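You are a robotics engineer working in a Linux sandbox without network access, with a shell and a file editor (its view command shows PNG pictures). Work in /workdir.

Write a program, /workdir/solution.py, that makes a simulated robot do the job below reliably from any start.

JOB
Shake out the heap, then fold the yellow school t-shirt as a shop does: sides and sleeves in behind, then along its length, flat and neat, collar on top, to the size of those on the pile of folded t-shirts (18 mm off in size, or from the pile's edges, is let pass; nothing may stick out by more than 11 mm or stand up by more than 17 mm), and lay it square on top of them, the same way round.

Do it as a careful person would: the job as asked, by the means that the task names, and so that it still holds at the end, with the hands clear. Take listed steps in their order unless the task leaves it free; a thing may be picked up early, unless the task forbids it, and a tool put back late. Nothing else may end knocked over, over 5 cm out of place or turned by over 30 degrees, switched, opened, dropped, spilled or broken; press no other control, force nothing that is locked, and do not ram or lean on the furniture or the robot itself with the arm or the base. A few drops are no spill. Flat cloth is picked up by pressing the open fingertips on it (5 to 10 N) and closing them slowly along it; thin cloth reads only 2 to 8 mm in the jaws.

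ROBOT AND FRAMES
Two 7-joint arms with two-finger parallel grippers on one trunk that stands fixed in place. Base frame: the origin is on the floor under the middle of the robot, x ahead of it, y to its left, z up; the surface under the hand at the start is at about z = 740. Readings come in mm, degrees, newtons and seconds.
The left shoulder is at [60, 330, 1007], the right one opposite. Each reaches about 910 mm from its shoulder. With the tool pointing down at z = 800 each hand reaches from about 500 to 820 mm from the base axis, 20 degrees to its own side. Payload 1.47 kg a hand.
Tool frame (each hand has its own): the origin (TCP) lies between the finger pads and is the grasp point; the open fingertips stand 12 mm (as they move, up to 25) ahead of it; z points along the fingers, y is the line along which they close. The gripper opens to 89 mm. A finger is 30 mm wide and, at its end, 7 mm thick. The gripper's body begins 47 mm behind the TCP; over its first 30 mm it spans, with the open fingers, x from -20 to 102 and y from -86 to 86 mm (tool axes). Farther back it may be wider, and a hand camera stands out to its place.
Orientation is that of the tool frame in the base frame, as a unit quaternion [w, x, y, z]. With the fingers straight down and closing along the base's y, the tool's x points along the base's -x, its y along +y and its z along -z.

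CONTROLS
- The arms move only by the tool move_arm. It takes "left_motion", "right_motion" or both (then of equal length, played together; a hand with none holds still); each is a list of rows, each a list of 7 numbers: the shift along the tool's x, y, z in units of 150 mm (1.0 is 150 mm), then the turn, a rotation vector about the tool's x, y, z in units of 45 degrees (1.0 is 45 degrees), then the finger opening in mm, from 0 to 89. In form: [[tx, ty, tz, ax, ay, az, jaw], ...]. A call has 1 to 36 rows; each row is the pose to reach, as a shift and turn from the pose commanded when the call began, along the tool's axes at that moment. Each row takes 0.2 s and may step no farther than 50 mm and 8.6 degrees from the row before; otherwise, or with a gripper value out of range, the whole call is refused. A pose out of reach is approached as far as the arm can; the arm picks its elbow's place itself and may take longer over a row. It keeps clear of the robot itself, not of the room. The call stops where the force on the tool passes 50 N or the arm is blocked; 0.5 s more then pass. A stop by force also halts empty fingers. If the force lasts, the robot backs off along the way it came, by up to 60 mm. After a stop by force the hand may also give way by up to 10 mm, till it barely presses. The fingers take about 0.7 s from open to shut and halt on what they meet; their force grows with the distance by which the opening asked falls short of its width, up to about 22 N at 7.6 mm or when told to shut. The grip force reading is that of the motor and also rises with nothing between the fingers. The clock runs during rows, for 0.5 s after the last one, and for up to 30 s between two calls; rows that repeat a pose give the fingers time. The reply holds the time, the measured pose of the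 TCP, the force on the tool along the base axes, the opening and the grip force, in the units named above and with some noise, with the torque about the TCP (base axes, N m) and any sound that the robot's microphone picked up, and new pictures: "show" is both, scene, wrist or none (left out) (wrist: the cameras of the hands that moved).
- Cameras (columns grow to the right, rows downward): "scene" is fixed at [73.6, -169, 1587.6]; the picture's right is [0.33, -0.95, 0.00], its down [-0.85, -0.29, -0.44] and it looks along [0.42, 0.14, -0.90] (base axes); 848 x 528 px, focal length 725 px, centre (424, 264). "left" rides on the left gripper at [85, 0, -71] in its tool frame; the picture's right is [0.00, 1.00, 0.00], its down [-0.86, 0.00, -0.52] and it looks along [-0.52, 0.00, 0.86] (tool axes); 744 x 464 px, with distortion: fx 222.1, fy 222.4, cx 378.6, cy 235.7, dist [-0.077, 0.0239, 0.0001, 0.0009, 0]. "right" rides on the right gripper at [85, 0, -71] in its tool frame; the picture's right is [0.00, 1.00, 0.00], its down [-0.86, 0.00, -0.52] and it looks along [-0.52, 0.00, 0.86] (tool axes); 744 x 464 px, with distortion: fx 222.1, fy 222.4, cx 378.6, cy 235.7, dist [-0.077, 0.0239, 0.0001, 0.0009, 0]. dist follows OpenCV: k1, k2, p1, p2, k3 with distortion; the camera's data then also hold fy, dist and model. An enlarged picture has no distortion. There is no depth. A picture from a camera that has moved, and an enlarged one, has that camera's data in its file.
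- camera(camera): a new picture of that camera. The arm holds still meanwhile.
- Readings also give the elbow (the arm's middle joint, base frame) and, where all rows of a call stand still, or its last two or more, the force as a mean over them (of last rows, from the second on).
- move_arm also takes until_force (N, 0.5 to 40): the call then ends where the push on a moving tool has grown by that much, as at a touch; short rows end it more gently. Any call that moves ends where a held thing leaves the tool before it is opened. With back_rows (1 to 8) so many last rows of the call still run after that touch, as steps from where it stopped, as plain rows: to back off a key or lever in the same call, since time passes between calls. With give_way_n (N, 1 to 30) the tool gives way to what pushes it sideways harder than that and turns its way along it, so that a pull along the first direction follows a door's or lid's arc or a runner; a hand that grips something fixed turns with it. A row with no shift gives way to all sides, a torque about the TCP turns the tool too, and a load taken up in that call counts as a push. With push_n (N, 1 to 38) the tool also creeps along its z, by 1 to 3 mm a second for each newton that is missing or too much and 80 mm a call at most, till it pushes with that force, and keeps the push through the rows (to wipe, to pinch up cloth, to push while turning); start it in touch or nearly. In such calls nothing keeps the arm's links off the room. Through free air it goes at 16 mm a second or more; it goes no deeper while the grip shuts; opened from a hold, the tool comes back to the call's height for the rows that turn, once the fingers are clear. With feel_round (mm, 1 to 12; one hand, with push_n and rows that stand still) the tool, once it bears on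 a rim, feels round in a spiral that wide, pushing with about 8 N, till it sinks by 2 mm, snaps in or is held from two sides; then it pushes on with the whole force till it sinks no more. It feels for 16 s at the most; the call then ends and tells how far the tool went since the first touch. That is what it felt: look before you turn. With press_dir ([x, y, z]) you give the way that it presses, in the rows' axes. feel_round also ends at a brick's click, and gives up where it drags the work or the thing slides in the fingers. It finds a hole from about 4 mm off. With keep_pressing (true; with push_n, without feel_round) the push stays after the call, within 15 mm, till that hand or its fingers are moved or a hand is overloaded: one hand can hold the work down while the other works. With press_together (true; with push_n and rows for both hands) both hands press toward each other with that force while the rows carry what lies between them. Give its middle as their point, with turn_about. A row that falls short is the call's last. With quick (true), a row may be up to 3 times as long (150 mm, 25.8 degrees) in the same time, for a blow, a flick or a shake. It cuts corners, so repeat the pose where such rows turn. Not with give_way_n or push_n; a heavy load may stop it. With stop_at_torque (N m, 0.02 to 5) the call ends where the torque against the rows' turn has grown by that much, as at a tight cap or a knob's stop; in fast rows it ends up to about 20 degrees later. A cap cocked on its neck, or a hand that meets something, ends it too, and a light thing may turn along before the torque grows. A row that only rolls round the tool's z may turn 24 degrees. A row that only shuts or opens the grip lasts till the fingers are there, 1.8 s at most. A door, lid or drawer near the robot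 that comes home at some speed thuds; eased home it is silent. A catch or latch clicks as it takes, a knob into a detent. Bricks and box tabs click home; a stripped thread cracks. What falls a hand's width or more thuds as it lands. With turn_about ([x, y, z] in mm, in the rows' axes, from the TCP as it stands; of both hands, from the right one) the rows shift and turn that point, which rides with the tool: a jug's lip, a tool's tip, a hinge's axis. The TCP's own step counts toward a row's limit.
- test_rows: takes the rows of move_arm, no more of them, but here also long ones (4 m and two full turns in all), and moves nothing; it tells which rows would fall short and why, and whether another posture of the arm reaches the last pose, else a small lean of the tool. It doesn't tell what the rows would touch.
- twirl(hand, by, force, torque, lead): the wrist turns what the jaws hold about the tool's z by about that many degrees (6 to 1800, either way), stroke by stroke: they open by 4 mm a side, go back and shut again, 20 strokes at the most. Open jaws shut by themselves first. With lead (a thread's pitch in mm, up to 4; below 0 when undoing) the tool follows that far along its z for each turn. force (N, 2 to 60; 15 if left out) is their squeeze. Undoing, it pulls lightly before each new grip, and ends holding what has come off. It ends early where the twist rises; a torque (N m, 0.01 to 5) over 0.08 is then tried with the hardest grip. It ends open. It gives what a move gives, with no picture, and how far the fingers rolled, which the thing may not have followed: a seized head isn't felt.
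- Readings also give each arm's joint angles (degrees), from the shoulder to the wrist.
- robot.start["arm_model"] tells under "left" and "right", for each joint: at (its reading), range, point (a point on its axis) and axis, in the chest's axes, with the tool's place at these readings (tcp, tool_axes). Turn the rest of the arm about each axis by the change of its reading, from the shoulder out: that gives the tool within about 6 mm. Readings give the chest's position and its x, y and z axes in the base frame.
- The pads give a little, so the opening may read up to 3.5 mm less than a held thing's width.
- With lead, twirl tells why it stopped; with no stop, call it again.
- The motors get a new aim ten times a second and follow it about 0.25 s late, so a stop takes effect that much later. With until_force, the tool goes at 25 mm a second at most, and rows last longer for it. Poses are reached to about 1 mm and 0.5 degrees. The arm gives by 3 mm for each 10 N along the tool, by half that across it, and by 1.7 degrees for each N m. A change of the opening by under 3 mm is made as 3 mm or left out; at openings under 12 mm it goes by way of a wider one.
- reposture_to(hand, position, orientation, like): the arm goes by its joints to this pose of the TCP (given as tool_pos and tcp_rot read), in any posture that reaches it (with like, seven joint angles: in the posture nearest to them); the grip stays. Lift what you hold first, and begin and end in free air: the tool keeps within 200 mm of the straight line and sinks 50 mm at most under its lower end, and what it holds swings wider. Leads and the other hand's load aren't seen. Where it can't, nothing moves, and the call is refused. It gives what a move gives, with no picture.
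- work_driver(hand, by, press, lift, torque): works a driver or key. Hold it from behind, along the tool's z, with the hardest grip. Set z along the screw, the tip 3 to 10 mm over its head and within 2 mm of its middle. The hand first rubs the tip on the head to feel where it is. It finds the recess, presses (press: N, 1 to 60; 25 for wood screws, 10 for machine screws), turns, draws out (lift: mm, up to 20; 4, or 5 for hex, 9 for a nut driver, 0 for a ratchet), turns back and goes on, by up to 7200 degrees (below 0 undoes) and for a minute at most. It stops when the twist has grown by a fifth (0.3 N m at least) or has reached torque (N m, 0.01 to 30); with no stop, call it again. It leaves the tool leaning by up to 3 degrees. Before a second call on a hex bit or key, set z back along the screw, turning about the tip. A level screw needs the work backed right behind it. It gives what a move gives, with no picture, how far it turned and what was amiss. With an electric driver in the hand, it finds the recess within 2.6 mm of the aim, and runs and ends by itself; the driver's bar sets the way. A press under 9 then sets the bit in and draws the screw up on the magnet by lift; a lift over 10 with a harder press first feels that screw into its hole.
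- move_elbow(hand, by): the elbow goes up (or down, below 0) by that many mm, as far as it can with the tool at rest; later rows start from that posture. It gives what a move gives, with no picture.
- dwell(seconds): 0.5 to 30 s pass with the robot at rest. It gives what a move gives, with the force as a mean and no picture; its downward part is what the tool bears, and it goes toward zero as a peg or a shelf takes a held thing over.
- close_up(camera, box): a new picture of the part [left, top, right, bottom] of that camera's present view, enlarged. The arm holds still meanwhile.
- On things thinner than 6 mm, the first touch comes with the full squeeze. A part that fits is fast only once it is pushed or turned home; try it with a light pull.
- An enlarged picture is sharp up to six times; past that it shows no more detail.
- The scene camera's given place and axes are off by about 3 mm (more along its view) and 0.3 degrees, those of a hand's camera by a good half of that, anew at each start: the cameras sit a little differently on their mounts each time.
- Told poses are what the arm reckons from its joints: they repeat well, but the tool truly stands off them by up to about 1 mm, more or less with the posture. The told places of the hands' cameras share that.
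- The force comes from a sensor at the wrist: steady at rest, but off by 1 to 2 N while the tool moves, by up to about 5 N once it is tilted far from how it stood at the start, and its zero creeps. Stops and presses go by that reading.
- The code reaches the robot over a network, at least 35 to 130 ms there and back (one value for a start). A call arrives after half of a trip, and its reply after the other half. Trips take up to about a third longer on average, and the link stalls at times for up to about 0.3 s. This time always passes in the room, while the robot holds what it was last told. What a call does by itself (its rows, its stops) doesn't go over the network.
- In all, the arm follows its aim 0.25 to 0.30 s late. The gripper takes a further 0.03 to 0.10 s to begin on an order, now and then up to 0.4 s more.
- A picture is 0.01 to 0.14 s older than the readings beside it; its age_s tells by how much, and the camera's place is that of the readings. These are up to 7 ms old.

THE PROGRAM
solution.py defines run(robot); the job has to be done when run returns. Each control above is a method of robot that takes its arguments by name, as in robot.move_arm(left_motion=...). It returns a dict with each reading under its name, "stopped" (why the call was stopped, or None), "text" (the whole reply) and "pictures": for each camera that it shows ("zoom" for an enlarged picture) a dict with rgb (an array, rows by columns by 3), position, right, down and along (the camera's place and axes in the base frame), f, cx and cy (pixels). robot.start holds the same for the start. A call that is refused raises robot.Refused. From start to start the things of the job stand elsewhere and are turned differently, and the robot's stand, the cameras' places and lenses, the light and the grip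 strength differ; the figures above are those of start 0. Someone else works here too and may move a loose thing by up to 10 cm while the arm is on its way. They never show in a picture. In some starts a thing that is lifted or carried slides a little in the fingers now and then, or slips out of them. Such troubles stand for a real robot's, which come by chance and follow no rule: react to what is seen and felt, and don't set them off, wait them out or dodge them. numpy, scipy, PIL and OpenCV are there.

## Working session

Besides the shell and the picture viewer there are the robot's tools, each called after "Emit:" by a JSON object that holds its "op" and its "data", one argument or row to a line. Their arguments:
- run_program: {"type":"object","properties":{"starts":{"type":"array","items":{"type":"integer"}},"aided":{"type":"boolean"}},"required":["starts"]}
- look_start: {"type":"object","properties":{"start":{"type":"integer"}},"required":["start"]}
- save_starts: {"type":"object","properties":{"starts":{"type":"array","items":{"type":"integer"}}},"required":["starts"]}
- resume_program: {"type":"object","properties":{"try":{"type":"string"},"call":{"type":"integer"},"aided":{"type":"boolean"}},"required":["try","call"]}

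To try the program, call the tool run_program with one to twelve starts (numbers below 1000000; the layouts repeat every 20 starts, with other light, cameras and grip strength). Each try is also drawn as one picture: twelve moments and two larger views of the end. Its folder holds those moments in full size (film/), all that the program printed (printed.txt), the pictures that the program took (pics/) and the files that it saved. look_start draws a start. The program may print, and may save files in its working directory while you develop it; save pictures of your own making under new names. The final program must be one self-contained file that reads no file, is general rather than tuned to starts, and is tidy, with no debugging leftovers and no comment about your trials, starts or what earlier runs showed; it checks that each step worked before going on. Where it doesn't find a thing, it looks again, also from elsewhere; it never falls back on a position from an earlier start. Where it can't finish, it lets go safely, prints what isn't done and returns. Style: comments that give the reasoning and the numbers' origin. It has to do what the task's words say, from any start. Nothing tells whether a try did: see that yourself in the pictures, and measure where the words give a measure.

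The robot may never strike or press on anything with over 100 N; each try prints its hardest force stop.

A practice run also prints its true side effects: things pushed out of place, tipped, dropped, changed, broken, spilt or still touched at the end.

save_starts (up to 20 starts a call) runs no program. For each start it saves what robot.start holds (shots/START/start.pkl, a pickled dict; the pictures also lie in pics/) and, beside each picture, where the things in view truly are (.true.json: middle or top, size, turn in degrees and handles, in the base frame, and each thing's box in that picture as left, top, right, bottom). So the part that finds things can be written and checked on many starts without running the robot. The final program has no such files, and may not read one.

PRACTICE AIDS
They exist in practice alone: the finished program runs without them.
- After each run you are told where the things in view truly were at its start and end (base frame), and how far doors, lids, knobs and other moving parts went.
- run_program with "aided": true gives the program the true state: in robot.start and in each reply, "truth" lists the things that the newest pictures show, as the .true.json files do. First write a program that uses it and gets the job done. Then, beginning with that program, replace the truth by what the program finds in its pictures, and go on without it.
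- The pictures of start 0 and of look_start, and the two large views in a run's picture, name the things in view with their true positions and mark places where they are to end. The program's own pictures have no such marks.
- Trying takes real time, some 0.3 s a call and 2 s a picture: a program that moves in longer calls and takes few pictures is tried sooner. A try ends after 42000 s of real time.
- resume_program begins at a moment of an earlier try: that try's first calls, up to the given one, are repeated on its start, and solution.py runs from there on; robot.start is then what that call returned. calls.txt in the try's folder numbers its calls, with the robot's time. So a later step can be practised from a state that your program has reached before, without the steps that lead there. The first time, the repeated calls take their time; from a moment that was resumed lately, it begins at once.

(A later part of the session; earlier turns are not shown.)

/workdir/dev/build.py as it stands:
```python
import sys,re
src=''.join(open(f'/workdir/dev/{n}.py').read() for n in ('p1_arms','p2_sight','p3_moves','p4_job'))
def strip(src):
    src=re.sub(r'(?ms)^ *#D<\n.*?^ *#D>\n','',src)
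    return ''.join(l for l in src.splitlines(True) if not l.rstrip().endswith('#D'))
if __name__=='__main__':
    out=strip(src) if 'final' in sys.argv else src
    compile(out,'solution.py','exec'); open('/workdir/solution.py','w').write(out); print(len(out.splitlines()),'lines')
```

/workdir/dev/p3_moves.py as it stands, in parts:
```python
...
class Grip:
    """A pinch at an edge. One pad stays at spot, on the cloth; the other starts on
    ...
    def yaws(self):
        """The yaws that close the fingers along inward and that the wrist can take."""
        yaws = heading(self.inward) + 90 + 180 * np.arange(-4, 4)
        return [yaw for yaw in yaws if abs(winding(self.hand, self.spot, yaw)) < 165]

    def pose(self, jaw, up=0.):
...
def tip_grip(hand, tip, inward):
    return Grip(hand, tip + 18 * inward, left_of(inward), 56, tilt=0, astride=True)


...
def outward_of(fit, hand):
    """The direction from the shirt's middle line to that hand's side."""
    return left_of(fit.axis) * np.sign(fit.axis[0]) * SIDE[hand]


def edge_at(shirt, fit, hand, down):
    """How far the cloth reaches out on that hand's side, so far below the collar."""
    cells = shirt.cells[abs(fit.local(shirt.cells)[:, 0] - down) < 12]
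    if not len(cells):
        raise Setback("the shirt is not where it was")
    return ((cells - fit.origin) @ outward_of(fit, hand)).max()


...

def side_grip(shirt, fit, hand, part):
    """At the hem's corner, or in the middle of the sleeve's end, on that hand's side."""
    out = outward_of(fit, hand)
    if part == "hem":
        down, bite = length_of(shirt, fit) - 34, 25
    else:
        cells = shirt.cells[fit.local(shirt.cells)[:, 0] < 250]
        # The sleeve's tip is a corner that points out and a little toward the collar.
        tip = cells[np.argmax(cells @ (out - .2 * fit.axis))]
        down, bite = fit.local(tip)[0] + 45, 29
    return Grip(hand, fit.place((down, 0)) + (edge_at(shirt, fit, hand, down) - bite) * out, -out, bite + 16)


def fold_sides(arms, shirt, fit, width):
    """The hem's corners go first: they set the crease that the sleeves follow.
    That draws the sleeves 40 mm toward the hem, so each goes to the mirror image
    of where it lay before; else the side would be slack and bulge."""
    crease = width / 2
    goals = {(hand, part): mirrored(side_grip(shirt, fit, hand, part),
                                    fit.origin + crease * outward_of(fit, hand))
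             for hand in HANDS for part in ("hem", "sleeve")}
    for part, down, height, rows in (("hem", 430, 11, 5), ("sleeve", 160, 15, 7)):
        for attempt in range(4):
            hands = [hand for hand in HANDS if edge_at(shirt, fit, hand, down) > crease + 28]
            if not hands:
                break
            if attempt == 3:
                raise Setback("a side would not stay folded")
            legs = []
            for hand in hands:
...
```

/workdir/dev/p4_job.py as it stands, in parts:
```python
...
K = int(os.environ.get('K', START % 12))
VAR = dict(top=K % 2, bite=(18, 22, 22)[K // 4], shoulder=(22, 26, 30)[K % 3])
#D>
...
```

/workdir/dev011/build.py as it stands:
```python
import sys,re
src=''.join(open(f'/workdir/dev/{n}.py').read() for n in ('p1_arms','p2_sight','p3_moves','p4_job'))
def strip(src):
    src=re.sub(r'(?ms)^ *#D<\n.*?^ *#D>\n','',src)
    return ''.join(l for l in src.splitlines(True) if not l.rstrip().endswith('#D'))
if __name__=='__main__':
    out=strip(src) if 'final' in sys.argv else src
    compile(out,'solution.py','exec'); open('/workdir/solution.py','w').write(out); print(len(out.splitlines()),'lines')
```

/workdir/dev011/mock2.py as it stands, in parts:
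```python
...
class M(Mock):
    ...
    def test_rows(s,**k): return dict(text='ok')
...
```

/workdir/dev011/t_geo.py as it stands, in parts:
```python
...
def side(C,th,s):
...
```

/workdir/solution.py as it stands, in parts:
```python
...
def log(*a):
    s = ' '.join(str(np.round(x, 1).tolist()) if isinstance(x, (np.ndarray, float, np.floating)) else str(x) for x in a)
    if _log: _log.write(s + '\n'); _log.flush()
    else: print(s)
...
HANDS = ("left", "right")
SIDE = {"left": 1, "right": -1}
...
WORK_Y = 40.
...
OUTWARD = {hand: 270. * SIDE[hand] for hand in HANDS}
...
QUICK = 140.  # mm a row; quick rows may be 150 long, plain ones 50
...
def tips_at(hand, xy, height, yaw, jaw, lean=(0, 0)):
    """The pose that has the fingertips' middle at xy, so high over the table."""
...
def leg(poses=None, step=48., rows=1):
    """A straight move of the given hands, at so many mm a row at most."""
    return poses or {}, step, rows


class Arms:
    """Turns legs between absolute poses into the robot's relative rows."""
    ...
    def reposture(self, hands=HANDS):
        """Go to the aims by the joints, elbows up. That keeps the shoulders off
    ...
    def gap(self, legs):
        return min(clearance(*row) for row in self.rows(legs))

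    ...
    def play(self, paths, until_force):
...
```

```bash
cd /workdir; python - <<'E'
import re
s=open('dev/p3_moves.py').read()
a=s.index("#D<\ndef pair_for"); b=s.index("def fold_sides")
s=s[:a]+s[b:]
a=s.index("#D<\n    if VAR['two']"); b=s.index("    for part, down, height, rows in")
s=s[:a]+s[b:]
s=s.replace("def side_grip(shirt, fit, hand, side, part):","def side_grip(shirt, fit, hand, part):").replace("out = outward_of(fit, side)","out = outward_of(fit, hand)").replace("edge_at(shirt, fit, side, down) - bite","edge_at(shirt, fit, hand, down) - bite").replace("side_grip(shirt, fit, hand, hand, part)","side_grip(shirt, fit, hand, part)").replace(", on one side.",", on that hand's side.")
open('dev/p3_moves.py','w').write(s)
s=open('dev/p4_job.py').read()
s=s.replace("VAR = dict(two=K % 2, top=K // 2 % 2, bite=(18, 22, 22)[K // 4], shoulder=(22, 26, 30)[K % 3])","VAR = dict(top=K % 2, bite=(18, 22, 22)[K // 4], shoulder=(22, 26, 30)[K % 3])")
open('dev/p4_job.py','w').write(s)
E
cat > dev/e13.py <<'E'

def run(robot):
    arms = Arms(robot); arms.reposture()
    class T:
        Refused = robot.Refused
        def move_arm(s, quick=None, **k):
            r = robot.test_rows(**k); log(r['text'][:420].replace('\n', ' | ')); return arms.reply
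    def test(name, legs, hands=HANDS):
        log('CASE', name, 'gap', round(arms.gap(legs)))
        rows = arms.rows(legs); keep_aim = dict(arms.aim); arms.robot = T()
        try: arms.play({h: rows[:36, k] for k, h in enumerate(HANDS) if h in hands}, None)
        except Exception as e: log(repr(e))
        arms.aim = keep_aim; arms.robot = robot
    def down(grips):
        for g in grips: g.yaw = min(g.yaws(), key=lambda y: abs(y - .9 * OUTWARD[g.hand]))
        return [leg({g.hand: g.pose(g.jaw, 75) for g in grips}, QUICK), leg({g.hand: g.pose(g.jaw, 0) for g in grips})]
    for x in (285, 265, 245, 225):
        test(f'length {x}', down([Grip('left', (x, 128), (1, 0), 42, tilt=8), Grip('right', (x, -48), (1, 0), 42, tilt=8)]))
    for x in (265, 245, 225):
        test(f'hem {x}', down([Grip('left', (x, 194), (1, 0), 36), Grip('right', (x, -114), (1, 0), 36)]))
    for x in (270, 245):
        test(f'side left {x}', down([Grip('left', (x, 95), (0, -1), 41)]), ['left'])
        test(f'side right {x}', down([Grip('right', (x, -15), (0, 1), 41)]), ['right'])
    for x in (240, 220, 200):
        test(f'stroke {x}', [leg({h: tips_at(h, (x, WORK_Y + 88 * SIDE[h]), up, OUTWARD[h], 34) for h in HANDS}, QUICK) for up in (100, 8)])
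    for x in (270, 250, 230):
        for y in (40, -100):
            test(f'tip left {x} {y}', down([tip_grip('left', np.array([x - 18., y]), np.array([1., 0]))]), ['left'])
E
python - <<'E'
import sys; sys.path.insert(0,'/workdir/dev'); import build
open('/workdir/solution.py','w').write(build.src+open('/workdir/dev/e13.py').read())
E
python - <<'E'
import sys,os; sys.path.insert(0,'/workdir/dev'); os.chdir('/workdir')
src=open('solution.py').read(); compile(src,'s','exec'); print('ok')
E
```

```text
ok
```

Emit:
{"op": "run_program", "data": {
  "starts": [3],
  "aided": true
}}

```text
start 3: the program ran to its end; ended at 13 s after 22 calls; force stops 0; side effects: none; picture: runs/013_start3/film.png
truly, at the start (base frame, mm): yellow school t-shirt middle [401.0, -80.0, 775.0], its own corners (two of the hem, then the upper outer ends) [[482.0, -85.0, 742.0], [406.0, -103.0, 741.0], [384.0, 18.0, 741.0], [462.0, -153.0, 743.0]], the middle of its top edge [310.0, -27.0, 741.0], 17% lying open; folded blue t-shirt middle [472.0, -432.0, 771.0], turned -87.0 degrees
truly, at the end (base frame, mm): yellow school t-shirt middle [401.0, -80.0, 775.0], its own corners (two of the hem, then the upper outer ends) [[482.0, -85.0, 742.0], [406.0, -103.0, 741.0], [384.0, 18.0, 741.0], [462.0, -153.0, 743.0]], the middle of its top edge [310.0, -27.0, 741.0], 17% lying open; folded blue t-shirt middle [472.0, -432.0, 771.0], turned -87.0 degrees; folded green t-shirt middle [478.0, -437.0, 750.0], turned -89.0 degrees
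```

```bash
cd /workdir; cat runs/013_start3/log.txt | cut -c1-330
```

```text
  #1 reposture t 5.3
  #2 reposture t 10.7
CASE length 285 gap 66
every row is in reach
CASE length 265 gap 66
every row is in reach
CASE length 245 gap 66
every row is in reach
CASE length 225 gap 66
every row is in reach
CASE hem 265 gap 198
every row is in reach
CASE hem 245 gap 198
every row is in reach
CASE hem 225 gap 198
left hand would fall short: row 5 (row 5: the arm would meet the robot's body; short by 36.0 mm and 0.0 degrees; another posture of the arm reaches the last pose)
CASE side left 270 gap 334
every row is in reach
CASE side right 270 gap 300
every row is in reach
CASE side left 245 gap 345
every row is in reach
CASE side right 245 gap 288
every row is in reach
CASE stroke 240 gap 66
every row is in reach
CASE stroke 220 gap 66
every row is in reach
CASE stroke 200 gap 66
every row is in reach
CASE tip left 270 40 gap 245
every row is in reach
CASE tip left 270 -100 gap 141
every row is in reach
CASE tip left 250 40 gap 256
every row is in reach
CASE tip left 250 -100 gap 157
every row is in reach
CASE tip left 230 40 gap 268
every row is in reach
CASE tip left 230 -100 gap 155
every row is in reach
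```

```bash
cd /workdir; f(){ for ST in $(seq 0 19); do echo "C$1 $ST $(K=0 CASE=$1 ST=$ST Q=TOW,SETBACK timeout 100 python dev/mock3.py 2>&1 | grep -v '^off' | tr '\n' '|' | cut -c1-190)"; done; }; (f 0 > /tmp/c0.txt &  f 1 > /tmp/c1.txt; wait); cat /tmp/c0.txt /tmp/c1.txt; python dev/build.py
```

```text
C0 0 TOW 120 620 460 steer 37 stretch 0 strike 0 over 0 run 629|clock 118|
C0 1 TOW 120 460 460 steer 35 stretch 0 strike 0 over 0 run 617|clock 118|
C0 2 TOW 60 620 620 steer 37 stretch 0 strike 0 over 0 run 643|clock 118|
C0 3 TOW 60 620 620 steer 40 stretch 0 strike 0 over 0 run 630|clock 118|
C0 4 TOW 120 460 460 steer 34 stretch 0 strike 0 over 0 run 609|clock 118|
C0 5 TOW 120 460 460 steer 35 stretch 0 strike 0 over 0 run 578|clock 118|
C0 6 TOW 60 620 460 steer 36 stretch 0 strike 0 over 0 run 573|clock 118|
C0 7 TOW 60 620 620 steer 43 stretch 0 strike 0 over 0 run 659|clock 118|
C0 8 TOW 120 620 460 steer 37 stretch 0 strike 0 over 0 run 600|clock 118|
C0 9 TOW 60 620 800 steer 49 stretch 0 strike 5 over 0 run 748|clock 119|
C0 10 TOW 60 620 800 steer 41 stretch 0 strike 1 over 0 run 760|clock 120|
C0 11 TOW 60 620 620 steer 33 stretch 0 strike 0 over 0 run 620|clock 118|
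C0 12 TOW 120 460 460 steer 39 stretch 0 strike 0 over 0 run 617|clock 118|
C0 13 TOW 240 320 320 steer 38 stretch 0 strike 0 over 0 run 556|clock 118|
C0 14 TOW 60 620 460 steer 39 stretch 0 strike 0 over 0 run 583|clock 118|
C0 15 TOW 60 620 620 steer 39 stretch 0 strike 0 over 0 run 639|clock 118|
C0 16 TOW 60 620 800 steer 53 stretch 0 strike 17 over 0 run 761|clock 119|
C0 17 TOW 60 620 620 steer 41 stretch 0 strike 0 over 0 run 623|clock 118|
C0 18 TOW 60 620 620 steer 33 stretch 0 strike 0 over 0 run 716|clock 119|
C0 19 TOW 60 620 800 steer 45 stretch 0 strike 4 over 0 run 702|clock 118|
C1 0 TOW 300 460 800 steer 39 stretch 0 strike 0 over 0 run 909|clock 120|
C1 1 TOW 300 620 800 steer 38 stretch 0 strike 0 over 0 run 952|clock 120|
C1 2 TOW 240 800 800 steer 38 stretch 0 strike 0 over 0 run 1032|clock 121|
C1 3 TOW 240 800 800 steer 35 stretch 2 strike 0 over 0 run 1020|clock 121|
C1 4 TOW 300 620 800 steer 38 stretch 0 strike 0 over 0 run 954|clock 120|
C1 5 TOW 300 620 620 steer 38 stretch 0 strike 0 over 0 run 927|clock 120|
C1 6 TOW 300 620 620 steer 35 stretch 0 strike 0 over 0 run 912|clock 120|
C1 7 TOW 240 620 800 steer 42 stretch 6 strike 0 over 0 run 1011|clock 121|
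C1 8 TOW 300 620 620 steer 36 stretch 0 strike 0 over 0 run 920|clock 120|
C1 9 TOW 60 800 800 steer 53 stretch 0 strike 0 over 0 run 953|clock 120|
C1 10 TOW 300 800 800 steer 44 stretch 0 strike 0 over 0 run 1199|clock 124|
C1 11 TOW 300 620 800 steer 38 stretch 0 strike 0 over 0 run 1016|clock 121|
C1 12 TOW 300 620 800 steer 35 stretch 0 strike 0 over 0 run 979|clock 120|
C1 13 TOW 300 460 620 steer 48 stretch 0 strike 0 over 0 run 826|clock 119|
C1 14 TOW 300 620 620 steer 38 stretch 0 strike 0 over 0 run 938|clock 120|
C1 15 TOW 240 800 800 steer 37 stretch 0 strike 0 over 0 run 1033|clock 121|
C1 16 TOW 60 800 800 steer 52 stretch 0 strike 0 over 0 run 960|clock 120|
C1 17 TOW 240 620 800 steer 40 stretch 0 strike 0 over 0 run 981|clock 120|
C1 18 TOW 300 800 800 steer 40 stretch 0 strike 0 over 0 run 1115|clock 122|
C1 19 TOW 60 800 800 steer 52 stretch 0 strike 0 over 0 run 913|clock 120|
1239 lines
```

Emit:
{"op": "run_program", "data": {
  "starts": [60,61,62,63,64,65,66,67,68,69,70,71],
  "aided": true
}}

```text
start 60: the program ran to its end; ended at 186 s after 78 calls; force stops 0; side effects: none; picture: runs/014_start60/film.png
truly, at the start (base frame, mm): yellow school t-shirt middle [419.0, -60.0, 775.0], its own corners (two of the hem, then the upper outer ends) [[338.0, -55.0, 742.0], [414.0, -37.0, 741.0], [436.0, -158.0, 741.0], [358.0, 13.0, 743.0]], the middle of its top edge [510.0, -113.0, 741.0], 17% lying open; folded blue t-shirt middle [505.0, -482.0, 771.0], turned -57.0 degrees
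truly, at the end (base frame, mm): yellow school t-shirt middle [386.0, 32.0, 751.0], its own corners (two of the hem, then the upper outer ends) [[329.0, -207.0, 747.0], [308.0, -226.0, 754.0], [519.0, 69.0, 742.0], [496.0, 114.0, 750.0]], the middle of its top edge [336.0, 277.0, 742.0], 42% lying open; folded blue t-shirt middle [505.0, -482.0, 771.0], turned -57.0 degrees; folded green t-shirt middle [513.0, -484.0, 750.0], turned -60.0 degrees
Not done: the shirt would not lie flat

start 61: the program ran to its end; ended at 67 s after 30 calls; force stops 1, the hardest at 70 N; side effects: school tee is still touched; picture: runs/014_start61/film.png
truly, at the start (base frame, mm): yellow school t-shirt middle [420.0, -82.0, 777.0], its own corners (two of the hem, then the upper outer ends) [[432.0, -150.0, 742.0], [402.0, -105.0, 742.0], [410.0, 28.0, 741.0], [483.0, -96.0, 745.0]], the middle of its top edge [427.0, -48.0, 798.0], 16% lying open; folded blue t-shirt middle [400.0, -466.0, 771.0], turned -71.0 degrees; folded green t-shirt middle [407.0, -469.0, 750.0], turned -73.0 degrees
truly, at the end (base frame, mm): yellow school t-shirt middle [510.0, 41.0, 886.0], its own corners (two of the hem, then the upper outer ends) [[505.0, -189.0, 1101.0], [509.0, 267.0, 1104.0], [531.0, 228.0, 741.0], [462.0, -112.0, 741.0]], the middle of its top edge [608.0, 39.0, 742.0], 22% lying open
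Not done: a move was cut short

start 62: the program ran to its end; ended at 165 s after 82 calls; force stops 2, the hardest at 67 N; side effects: none; picture: runs/014_start62/film.png
truly, at the start (base frame, mm): yellow school t-shirt middle [400.0, -58.0, 777.0], its own corners (two of the hem, then the upper outer ends) [[388.0, 10.0, 742.0], [418.0, -35.0, 742.0], [410.0, -168.0, 741.0], [337.0, -44.0, 745.0]], the middle of its top edge [393.0, -92.0, 798.0], 16% lying open; folded blue t-shirt middle [401.0, -440.0, 771.0], turned -95.0 degrees; folded green t-shirt middle [406.0, -446.0, 750.0], turned -98.0 degrees
truly, at the end (base frame, mm): yellow school t-shirt middle [480.0, 42.0, 747.0], its own corners (two of the hem, then the upper outer ends) [[723.0, 71.0, 752.0], [726.0, 11.0, 759.0], [399.0, 23.0, 772.0], [388.0, 59.0, 754.0]], the middle of its top edge [263.0, 51.0, 742.0], 54% lying open
Opening the shirt: a move was cut short
Not done: a move was cut short

start 63: the program ran to its end; ended at 181 s after 74 calls; force stops 0; side effects: none; picture: runs/014_start63/film.png
truly, at the start (base frame, mm): yellow school t-shirt middle [401.0, -80.0, 775.0], its own corners (two of the hem, then the upper outer ends) [[482.0, -85.0, 742.0], [406.0, -103.0, 741.0], [384.0, 18.0, 741.0], [462.0, -153.0, 743.0]], the middle of its top edge [310.0, -27.0, 741.0], 17% lying open; folded blue t-shirt middle [472.0, -432.0, 771.0], turned -87.0 degrees; folded green t-shirt middle [478.0, -437.0, 750.0], turned -89.0 degrees
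truly, at the end (base frame, mm): yellow school t-shirt middle [513.0, 47.0, 745.0], its own corners (two of the hem, then the upper outer ends) [[253.0, -104.0, 742.0], [271.0, 179.0, 745.0], [678.0, 210.0, 755.0], [606.0, -129.0, 742.0]], the middle of its top edge [731.0, 40.0, 742.0], 85% lying open; folded blue t-shirt middle [472.0, -432.0, 771.0], turned -87.0 degrees; folded green t-shirt middle [478.0, -437.0, 750.0], turned -89.0 degrees
Not done: the shirt would not lie flat

start 64: the program ran to its end; ended at 209 s after 117 calls; force stops 7, the hardest at 109 N; side effects: none; picture: runs/014_start64/film.png
truly, at the start (base frame, mm): yellow school t-shirt middle [401.0, -80.0, 775.0], its own corners (two of the hem, then the upper outer ends) [[482.0, -85.0, 742.0], [406.0, -103.0, 741.0], [384.0, 18.0, 741.0], [462.0, -153.0, 743.0]], the middle of its top edge [310.0, -27.0, 741.0], 17% lying open; folded blue t-shirt middle [375.0, -449.0, 771.0], turned -75.0 degrees; folded green t-shirt middle [382.0, -452.0, 750.0], turned -78.0 degrees
truly, at the end (base frame, mm): yellow school t-shirt middle [491.0, 44.0, 744.0], its own corners (two of the hem, then the upper outer ends) [[243.0, -13.0, 758.0], [255.0, 210.0, 747.0], [614.0, 303.0, 748.0], [581.0, -215.0, 750.0]], the middle of its top edge [711.0, 38.0, 742.0], 89% lying open; folded blue t-shirt middle [375.0, -449.0, 771.0], turned -75.0 degrees; folded green t-shirt middle [382.0, -452.0, 750.0], turned -78.0 degrees
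Opening the shirt: a move was cut short
Opening the shirt: a move was cut short
Opening the shirt: a move was cut short
Folding a side: a move was cut short
Folding a side: a move was cut short
Folding a side: a move was cut short
Folding a side: a move was cut short
Not done: a side would not stay folded

start 65: the program ran to its end; ended at 186 s after 108 calls; force stops 7, the hardest at 68 N; side effects: none; picture: runs/014_start65/film.png
truly, at the start (base frame, mm): yellow school t-shirt middle [420.0, -82.0, 777.0], its own corners (two of the hem, then the upper outer ends) [[432.0, -150.0, 742.0], [402.0, -105.0, 742.0], [410.0, 28.0, 741.0], [483.0, -96.0, 745.0]], the middle of its top edge [427.0, -48.0, 798.0], 16% lying open; folded blue t-shirt middle [394.0, -408.0, 771.0], turned -78.0 degrees; folded green t-shirt middle [401.0, -412.0, 750.0], turned -81.0 degrees
truly, at the end (base frame, mm): yellow school t-shirt middle [502.0, 33.0, 744.0], its own corners (two of the hem, then the upper outer ends) [[253.0, -132.0, 742.0], [260.0, 87.0, 758.0], [586.0, 228.0, 741.0], [623.0, -223.0, 748.0]], the middle of its top edge [723.0, 39.0, 742.0], 88% lying open; folded blue t-shirt middle [394.0, -408.0, 771.0], turned -78.0 degrees; folded green t-shirt middle [401.0, -412.0, 750.0], turned -81.0 degrees
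Opening the shirt: a move was cut short
Opening the shirt: a move was cut short
Opening the shirt: a move was cut short
Opening the shirt: a move was cut short
Folding a side: a move was cut short
Folding a side: a move was cut short
Folding a side: a move was cut short
Not done: a side would not stay folded

start 66: the program ran to its end; ended at 179 s after 84 calls; force stops 2, the hardest at 98 N; side effects: none; picture: runs/014_start66/film.png
truly, at the start (base frame, mm): yellow school t-shirt middle [419.0, -60.0, 775.0], its own corners (two of the hem, then the upper outer ends) [[338.0, -55.0, 742.0], [414.0, -37.0, 741.0], [436.0, -158.0, 741.0], [358.0, 13.0, 743.0]], the middle of its top edge [510.0, -113.0, 741.0], 17% lying open; folded blue t-shirt middle [515.0, -426.0, 771.0], turned -62.0 degrees; folded green t-shirt middle [523.0, -427.0, 750.0], turned -64.0 degrees
truly, at the end (base frame, mm): yellow school t-shirt middle [421.0, 82.0, 750.0], its own corners (two of the hem, then the upper outer ends) [[587.0, 251.0, 742.0], [346.0, 223.0, 742.0], [351.0, -133.0, 760.0], [486.0, 231.0, 756.0]], the middle of its top edge [487.0, -29.0, 762.0], 43% lying open; folded blue t-shirt middle [515.0, -426.0, 771.0], turned -62.0 degrees; folded green t-shirt middle [523.0, -427.0, 750.0], turned -64.0 degrees
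Opening the shirt: a move was cut short
Opening the shirt: a move was cut short
Not done: the shirt would not lie flat

start 67: the program ran to its end; ended at 258 s after 142 calls; force stops 7, the hardest at 73 N; side effects: none; picture: runs/014_start67/film.png
truly, at the start (base frame, mm): yellow school t-shirt middle [420.0, -82.0, 777.0], its own corners (two of the hem, then the upper outer ends) [[432.0, -150.0, 742.0], [402.0, -105.0, 742.0], [410.0, 28.0, 741.0], [483.0, -96.0, 745.0]], the middle of its top edge [427.0, -48.0, 798.0], 16% lying open; folded blue t-shirt middle [515.0, -463.0, 771.0], turned -82.0 degrees; folded green t-shirt middle [522.0, -468.0, 750.0], turned -85.0 degrees
truly, at the end (base frame, mm): yellow school t-shirt middle [496.0, -460.0, 793.0], its own corners (two of the hem, then the upper outer ends) [[610.0, -418.0, 789.0], [598.0, -469.0, 790.0], [440.0, -484.0, 789.0], [557.0, -392.0, 791.0]], the middle of its top edge [619.0, -471.0, 789.0], 27% lying open; folded blue t-shirt middle [515.0, -463.0, 771.0], turned -82.0 degrees; folded green t-shirt middle [522.0, -468.0, 750.0], turned -85.0 degrees
Opening the shirt: a move was cut short
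Opening the shirt: a move was cut short
Opening the shirt: a move was cut short
Opening the shirt: a move was cut short
Opening the shirt: a move was cut short
Folding a side: a move was cut short
Folding a side: a move was cut short
off [-4. 14.] turn 4 size [231. 203.] bulge 17
off [-7. 11.] turn 4 size [230. 205.] bulge 17

start 68: the program ran to its end; ended at 184 s after 100 calls; force stops 6, the hardest at 83 N; side effects: none; picture: runs/014_start68/film.png
truly, at the start (base frame, mm): yellow school t-shirt middle [400.0, -58.0, 777.0], its own corners (two of the hem, then the upper outer ends) [[388.0, 10.0, 742.0], [418.0, -35.0, 742.0], [410.0, -168.0, 741.0], [337.0, -44.0, 745.0]], the middle of its top edge [393.0, -92.0, 798.0], 16% lying open; folded blue t-shirt middle [455.0, -431.0, 771.0], turned -69.0 degrees
truly, at the end (base frame, mm): yellow school t-shirt middle [483.0, 37.0, 744.0], its own corners (two of the hem, then the upper outer ends) [[236.0, -40.0, 756.0], [230.0, 187.0, 752.0], [602.0, 301.0, 748.0], [588.0, -172.0, 748.0]], the middle of its top edge [705.0, 36.0, 742.0], 89% lying open; folded blue t-shirt middle [455.0, -431.0, 771.0], turned -69.0 degrees; folded green t-shirt middle [463.0, -434.0, 750.0], turned -72.0 degrees
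Opening the shirt: a move was cut short
Opening the shirt: a move was cut short
Folding a side: a move was cut short
Folding a side: a move was cut short
Folding a side: a move was cut short
Folding a side: a move was cut short
Not done: a side would not stay folded

start 69: the program ran to its end; ended at 189 s after 97 calls; force stops 5, the hardest at 104 N; side effects: none; picture: runs/014_start69/film.png
truly, at the start (base frame, mm): yellow school t-shirt middle [420.0, -82.0, 777.0], its own corners (two of the hem, then the upper outer ends) [[432.0, -150.0, 742.0], [402.0, -105.0, 742.0], [410.0, 28.0, 741.0], [483.0, -96.0, 745.0]], the middle of its top edge [427.0, -48.0, 798.0], 16% lying open; folded blue t-shirt middle [431.0, -466.0, 771.0], turned -113.0 degrees; folded green t-shirt middle [434.0, -474.0, 750.0], turned -116.0 degrees
truly, at the end (base frame, mm): yellow school t-shirt middle [500.0, 32.0, 743.0], its own corners (two of the hem, then the upper outer ends) [[256.0, 202.0, 742.0], [252.0, -133.0, 748.0], [618.0, -221.0, 757.0], [616.0, 299.0, 747.0]], the middle of its top edge [715.0, 36.0, 742.0], 96% lying open; folded blue t-shirt middle [431.0, -466.0, 771.0], turned -113.0 degrees; folded green t-shirt middle [434.0, -474.0, 750.0], turned -116.0 degrees
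Opening the shirt: a move was cut short
Opening the shirt: a move was cut short
Opening the shirt: a move was cut short
Opening the shirt: a move was cut short
Opening the shirt: a move was cut short
Not done: the shirt would not lie flat

start 70: the program ran to its end; ended at 182 s after 85 calls; force stops 3, the hardest at 62 N; side effects: none; picture: runs/014_start70/film.png
truly, at the start (base frame, mm): yellow school t-shirt middle [420.0, -82.0, 777.0], its own corners (two of the hem, then the upper outer ends) [[432.0, -150.0, 742.0], [402.0, -105.0, 742.0], [410.0, 28.0, 741.0], [483.0, -96.0, 745.0]], the middle of its top edge [427.0, -48.0, 798.0], 16% lying open; folded blue t-shirt middle [409.0, -531.0, 771.0], turned -101.0 degrees
truly, at the end (base frame, mm): yellow school t-shirt middle [491.0, 32.0, 743.0], its own corners (two of the hem, then the upper outer ends) [[252.0, 200.0, 749.0], [235.0, -126.0, 749.0], [606.0, -230.0, 748.0], [608.0, 296.0, 748.0]], the middle of its top edge [705.0, 32.0, 742.0], 96% lying open
Opening the shirt: a move was cut short
Opening the shirt: a move was cut short
Opening the shirt: a move was cut short
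Not done: the shirt would not lie flat

start 71: the program ran to its end; ended at 178 s after 80 calls; force stops 2, the hardest at 73 N; side effects: none; picture: runs/014_start71/film.png
truly, at the start (base frame, mm): yellow school t-shirt middle [420.0, -82.0, 777.0], its own corners (two of the hem, then the upper outer ends) [[432.0, -150.0, 742.0], [402.0, -105.0, 742.0], [410.0, 28.0, 741.0], [483.0, -96.0, 745.0]], the middle of its top edge [427.0, -48.0, 798.0], 16% lying open; folded blue t-shirt middle [419.0, -447.0, 771.0], turned -83.0 degrees; folded green t-shirt middle [425.0, -452.0, 750.0], turned -86.0 degrees
truly, at the end (base frame, mm): yellow school t-shirt middle [486.0, 48.0, 744.0], its own corners (two of the hem, then the upper outer ends) [[241.0, 215.0, 756.0], [241.0, -130.0, 742.0], [615.0, -201.0, 746.0], [615.0, 286.0, 756.0]], the middle of its top edge [702.0, 62.0, 742.0], 95% lying open; folded blue t-shirt middle [419.0, -447.0, 771.0], turned -83.0 degrees; folded green t-shirt middle [425.0, -452.0, 750.0], turned -86.0 degrees
Opening the shirt: a move was cut short
Opening the shirt: a move was cut short
Not done: the shirt would not lie flat
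```

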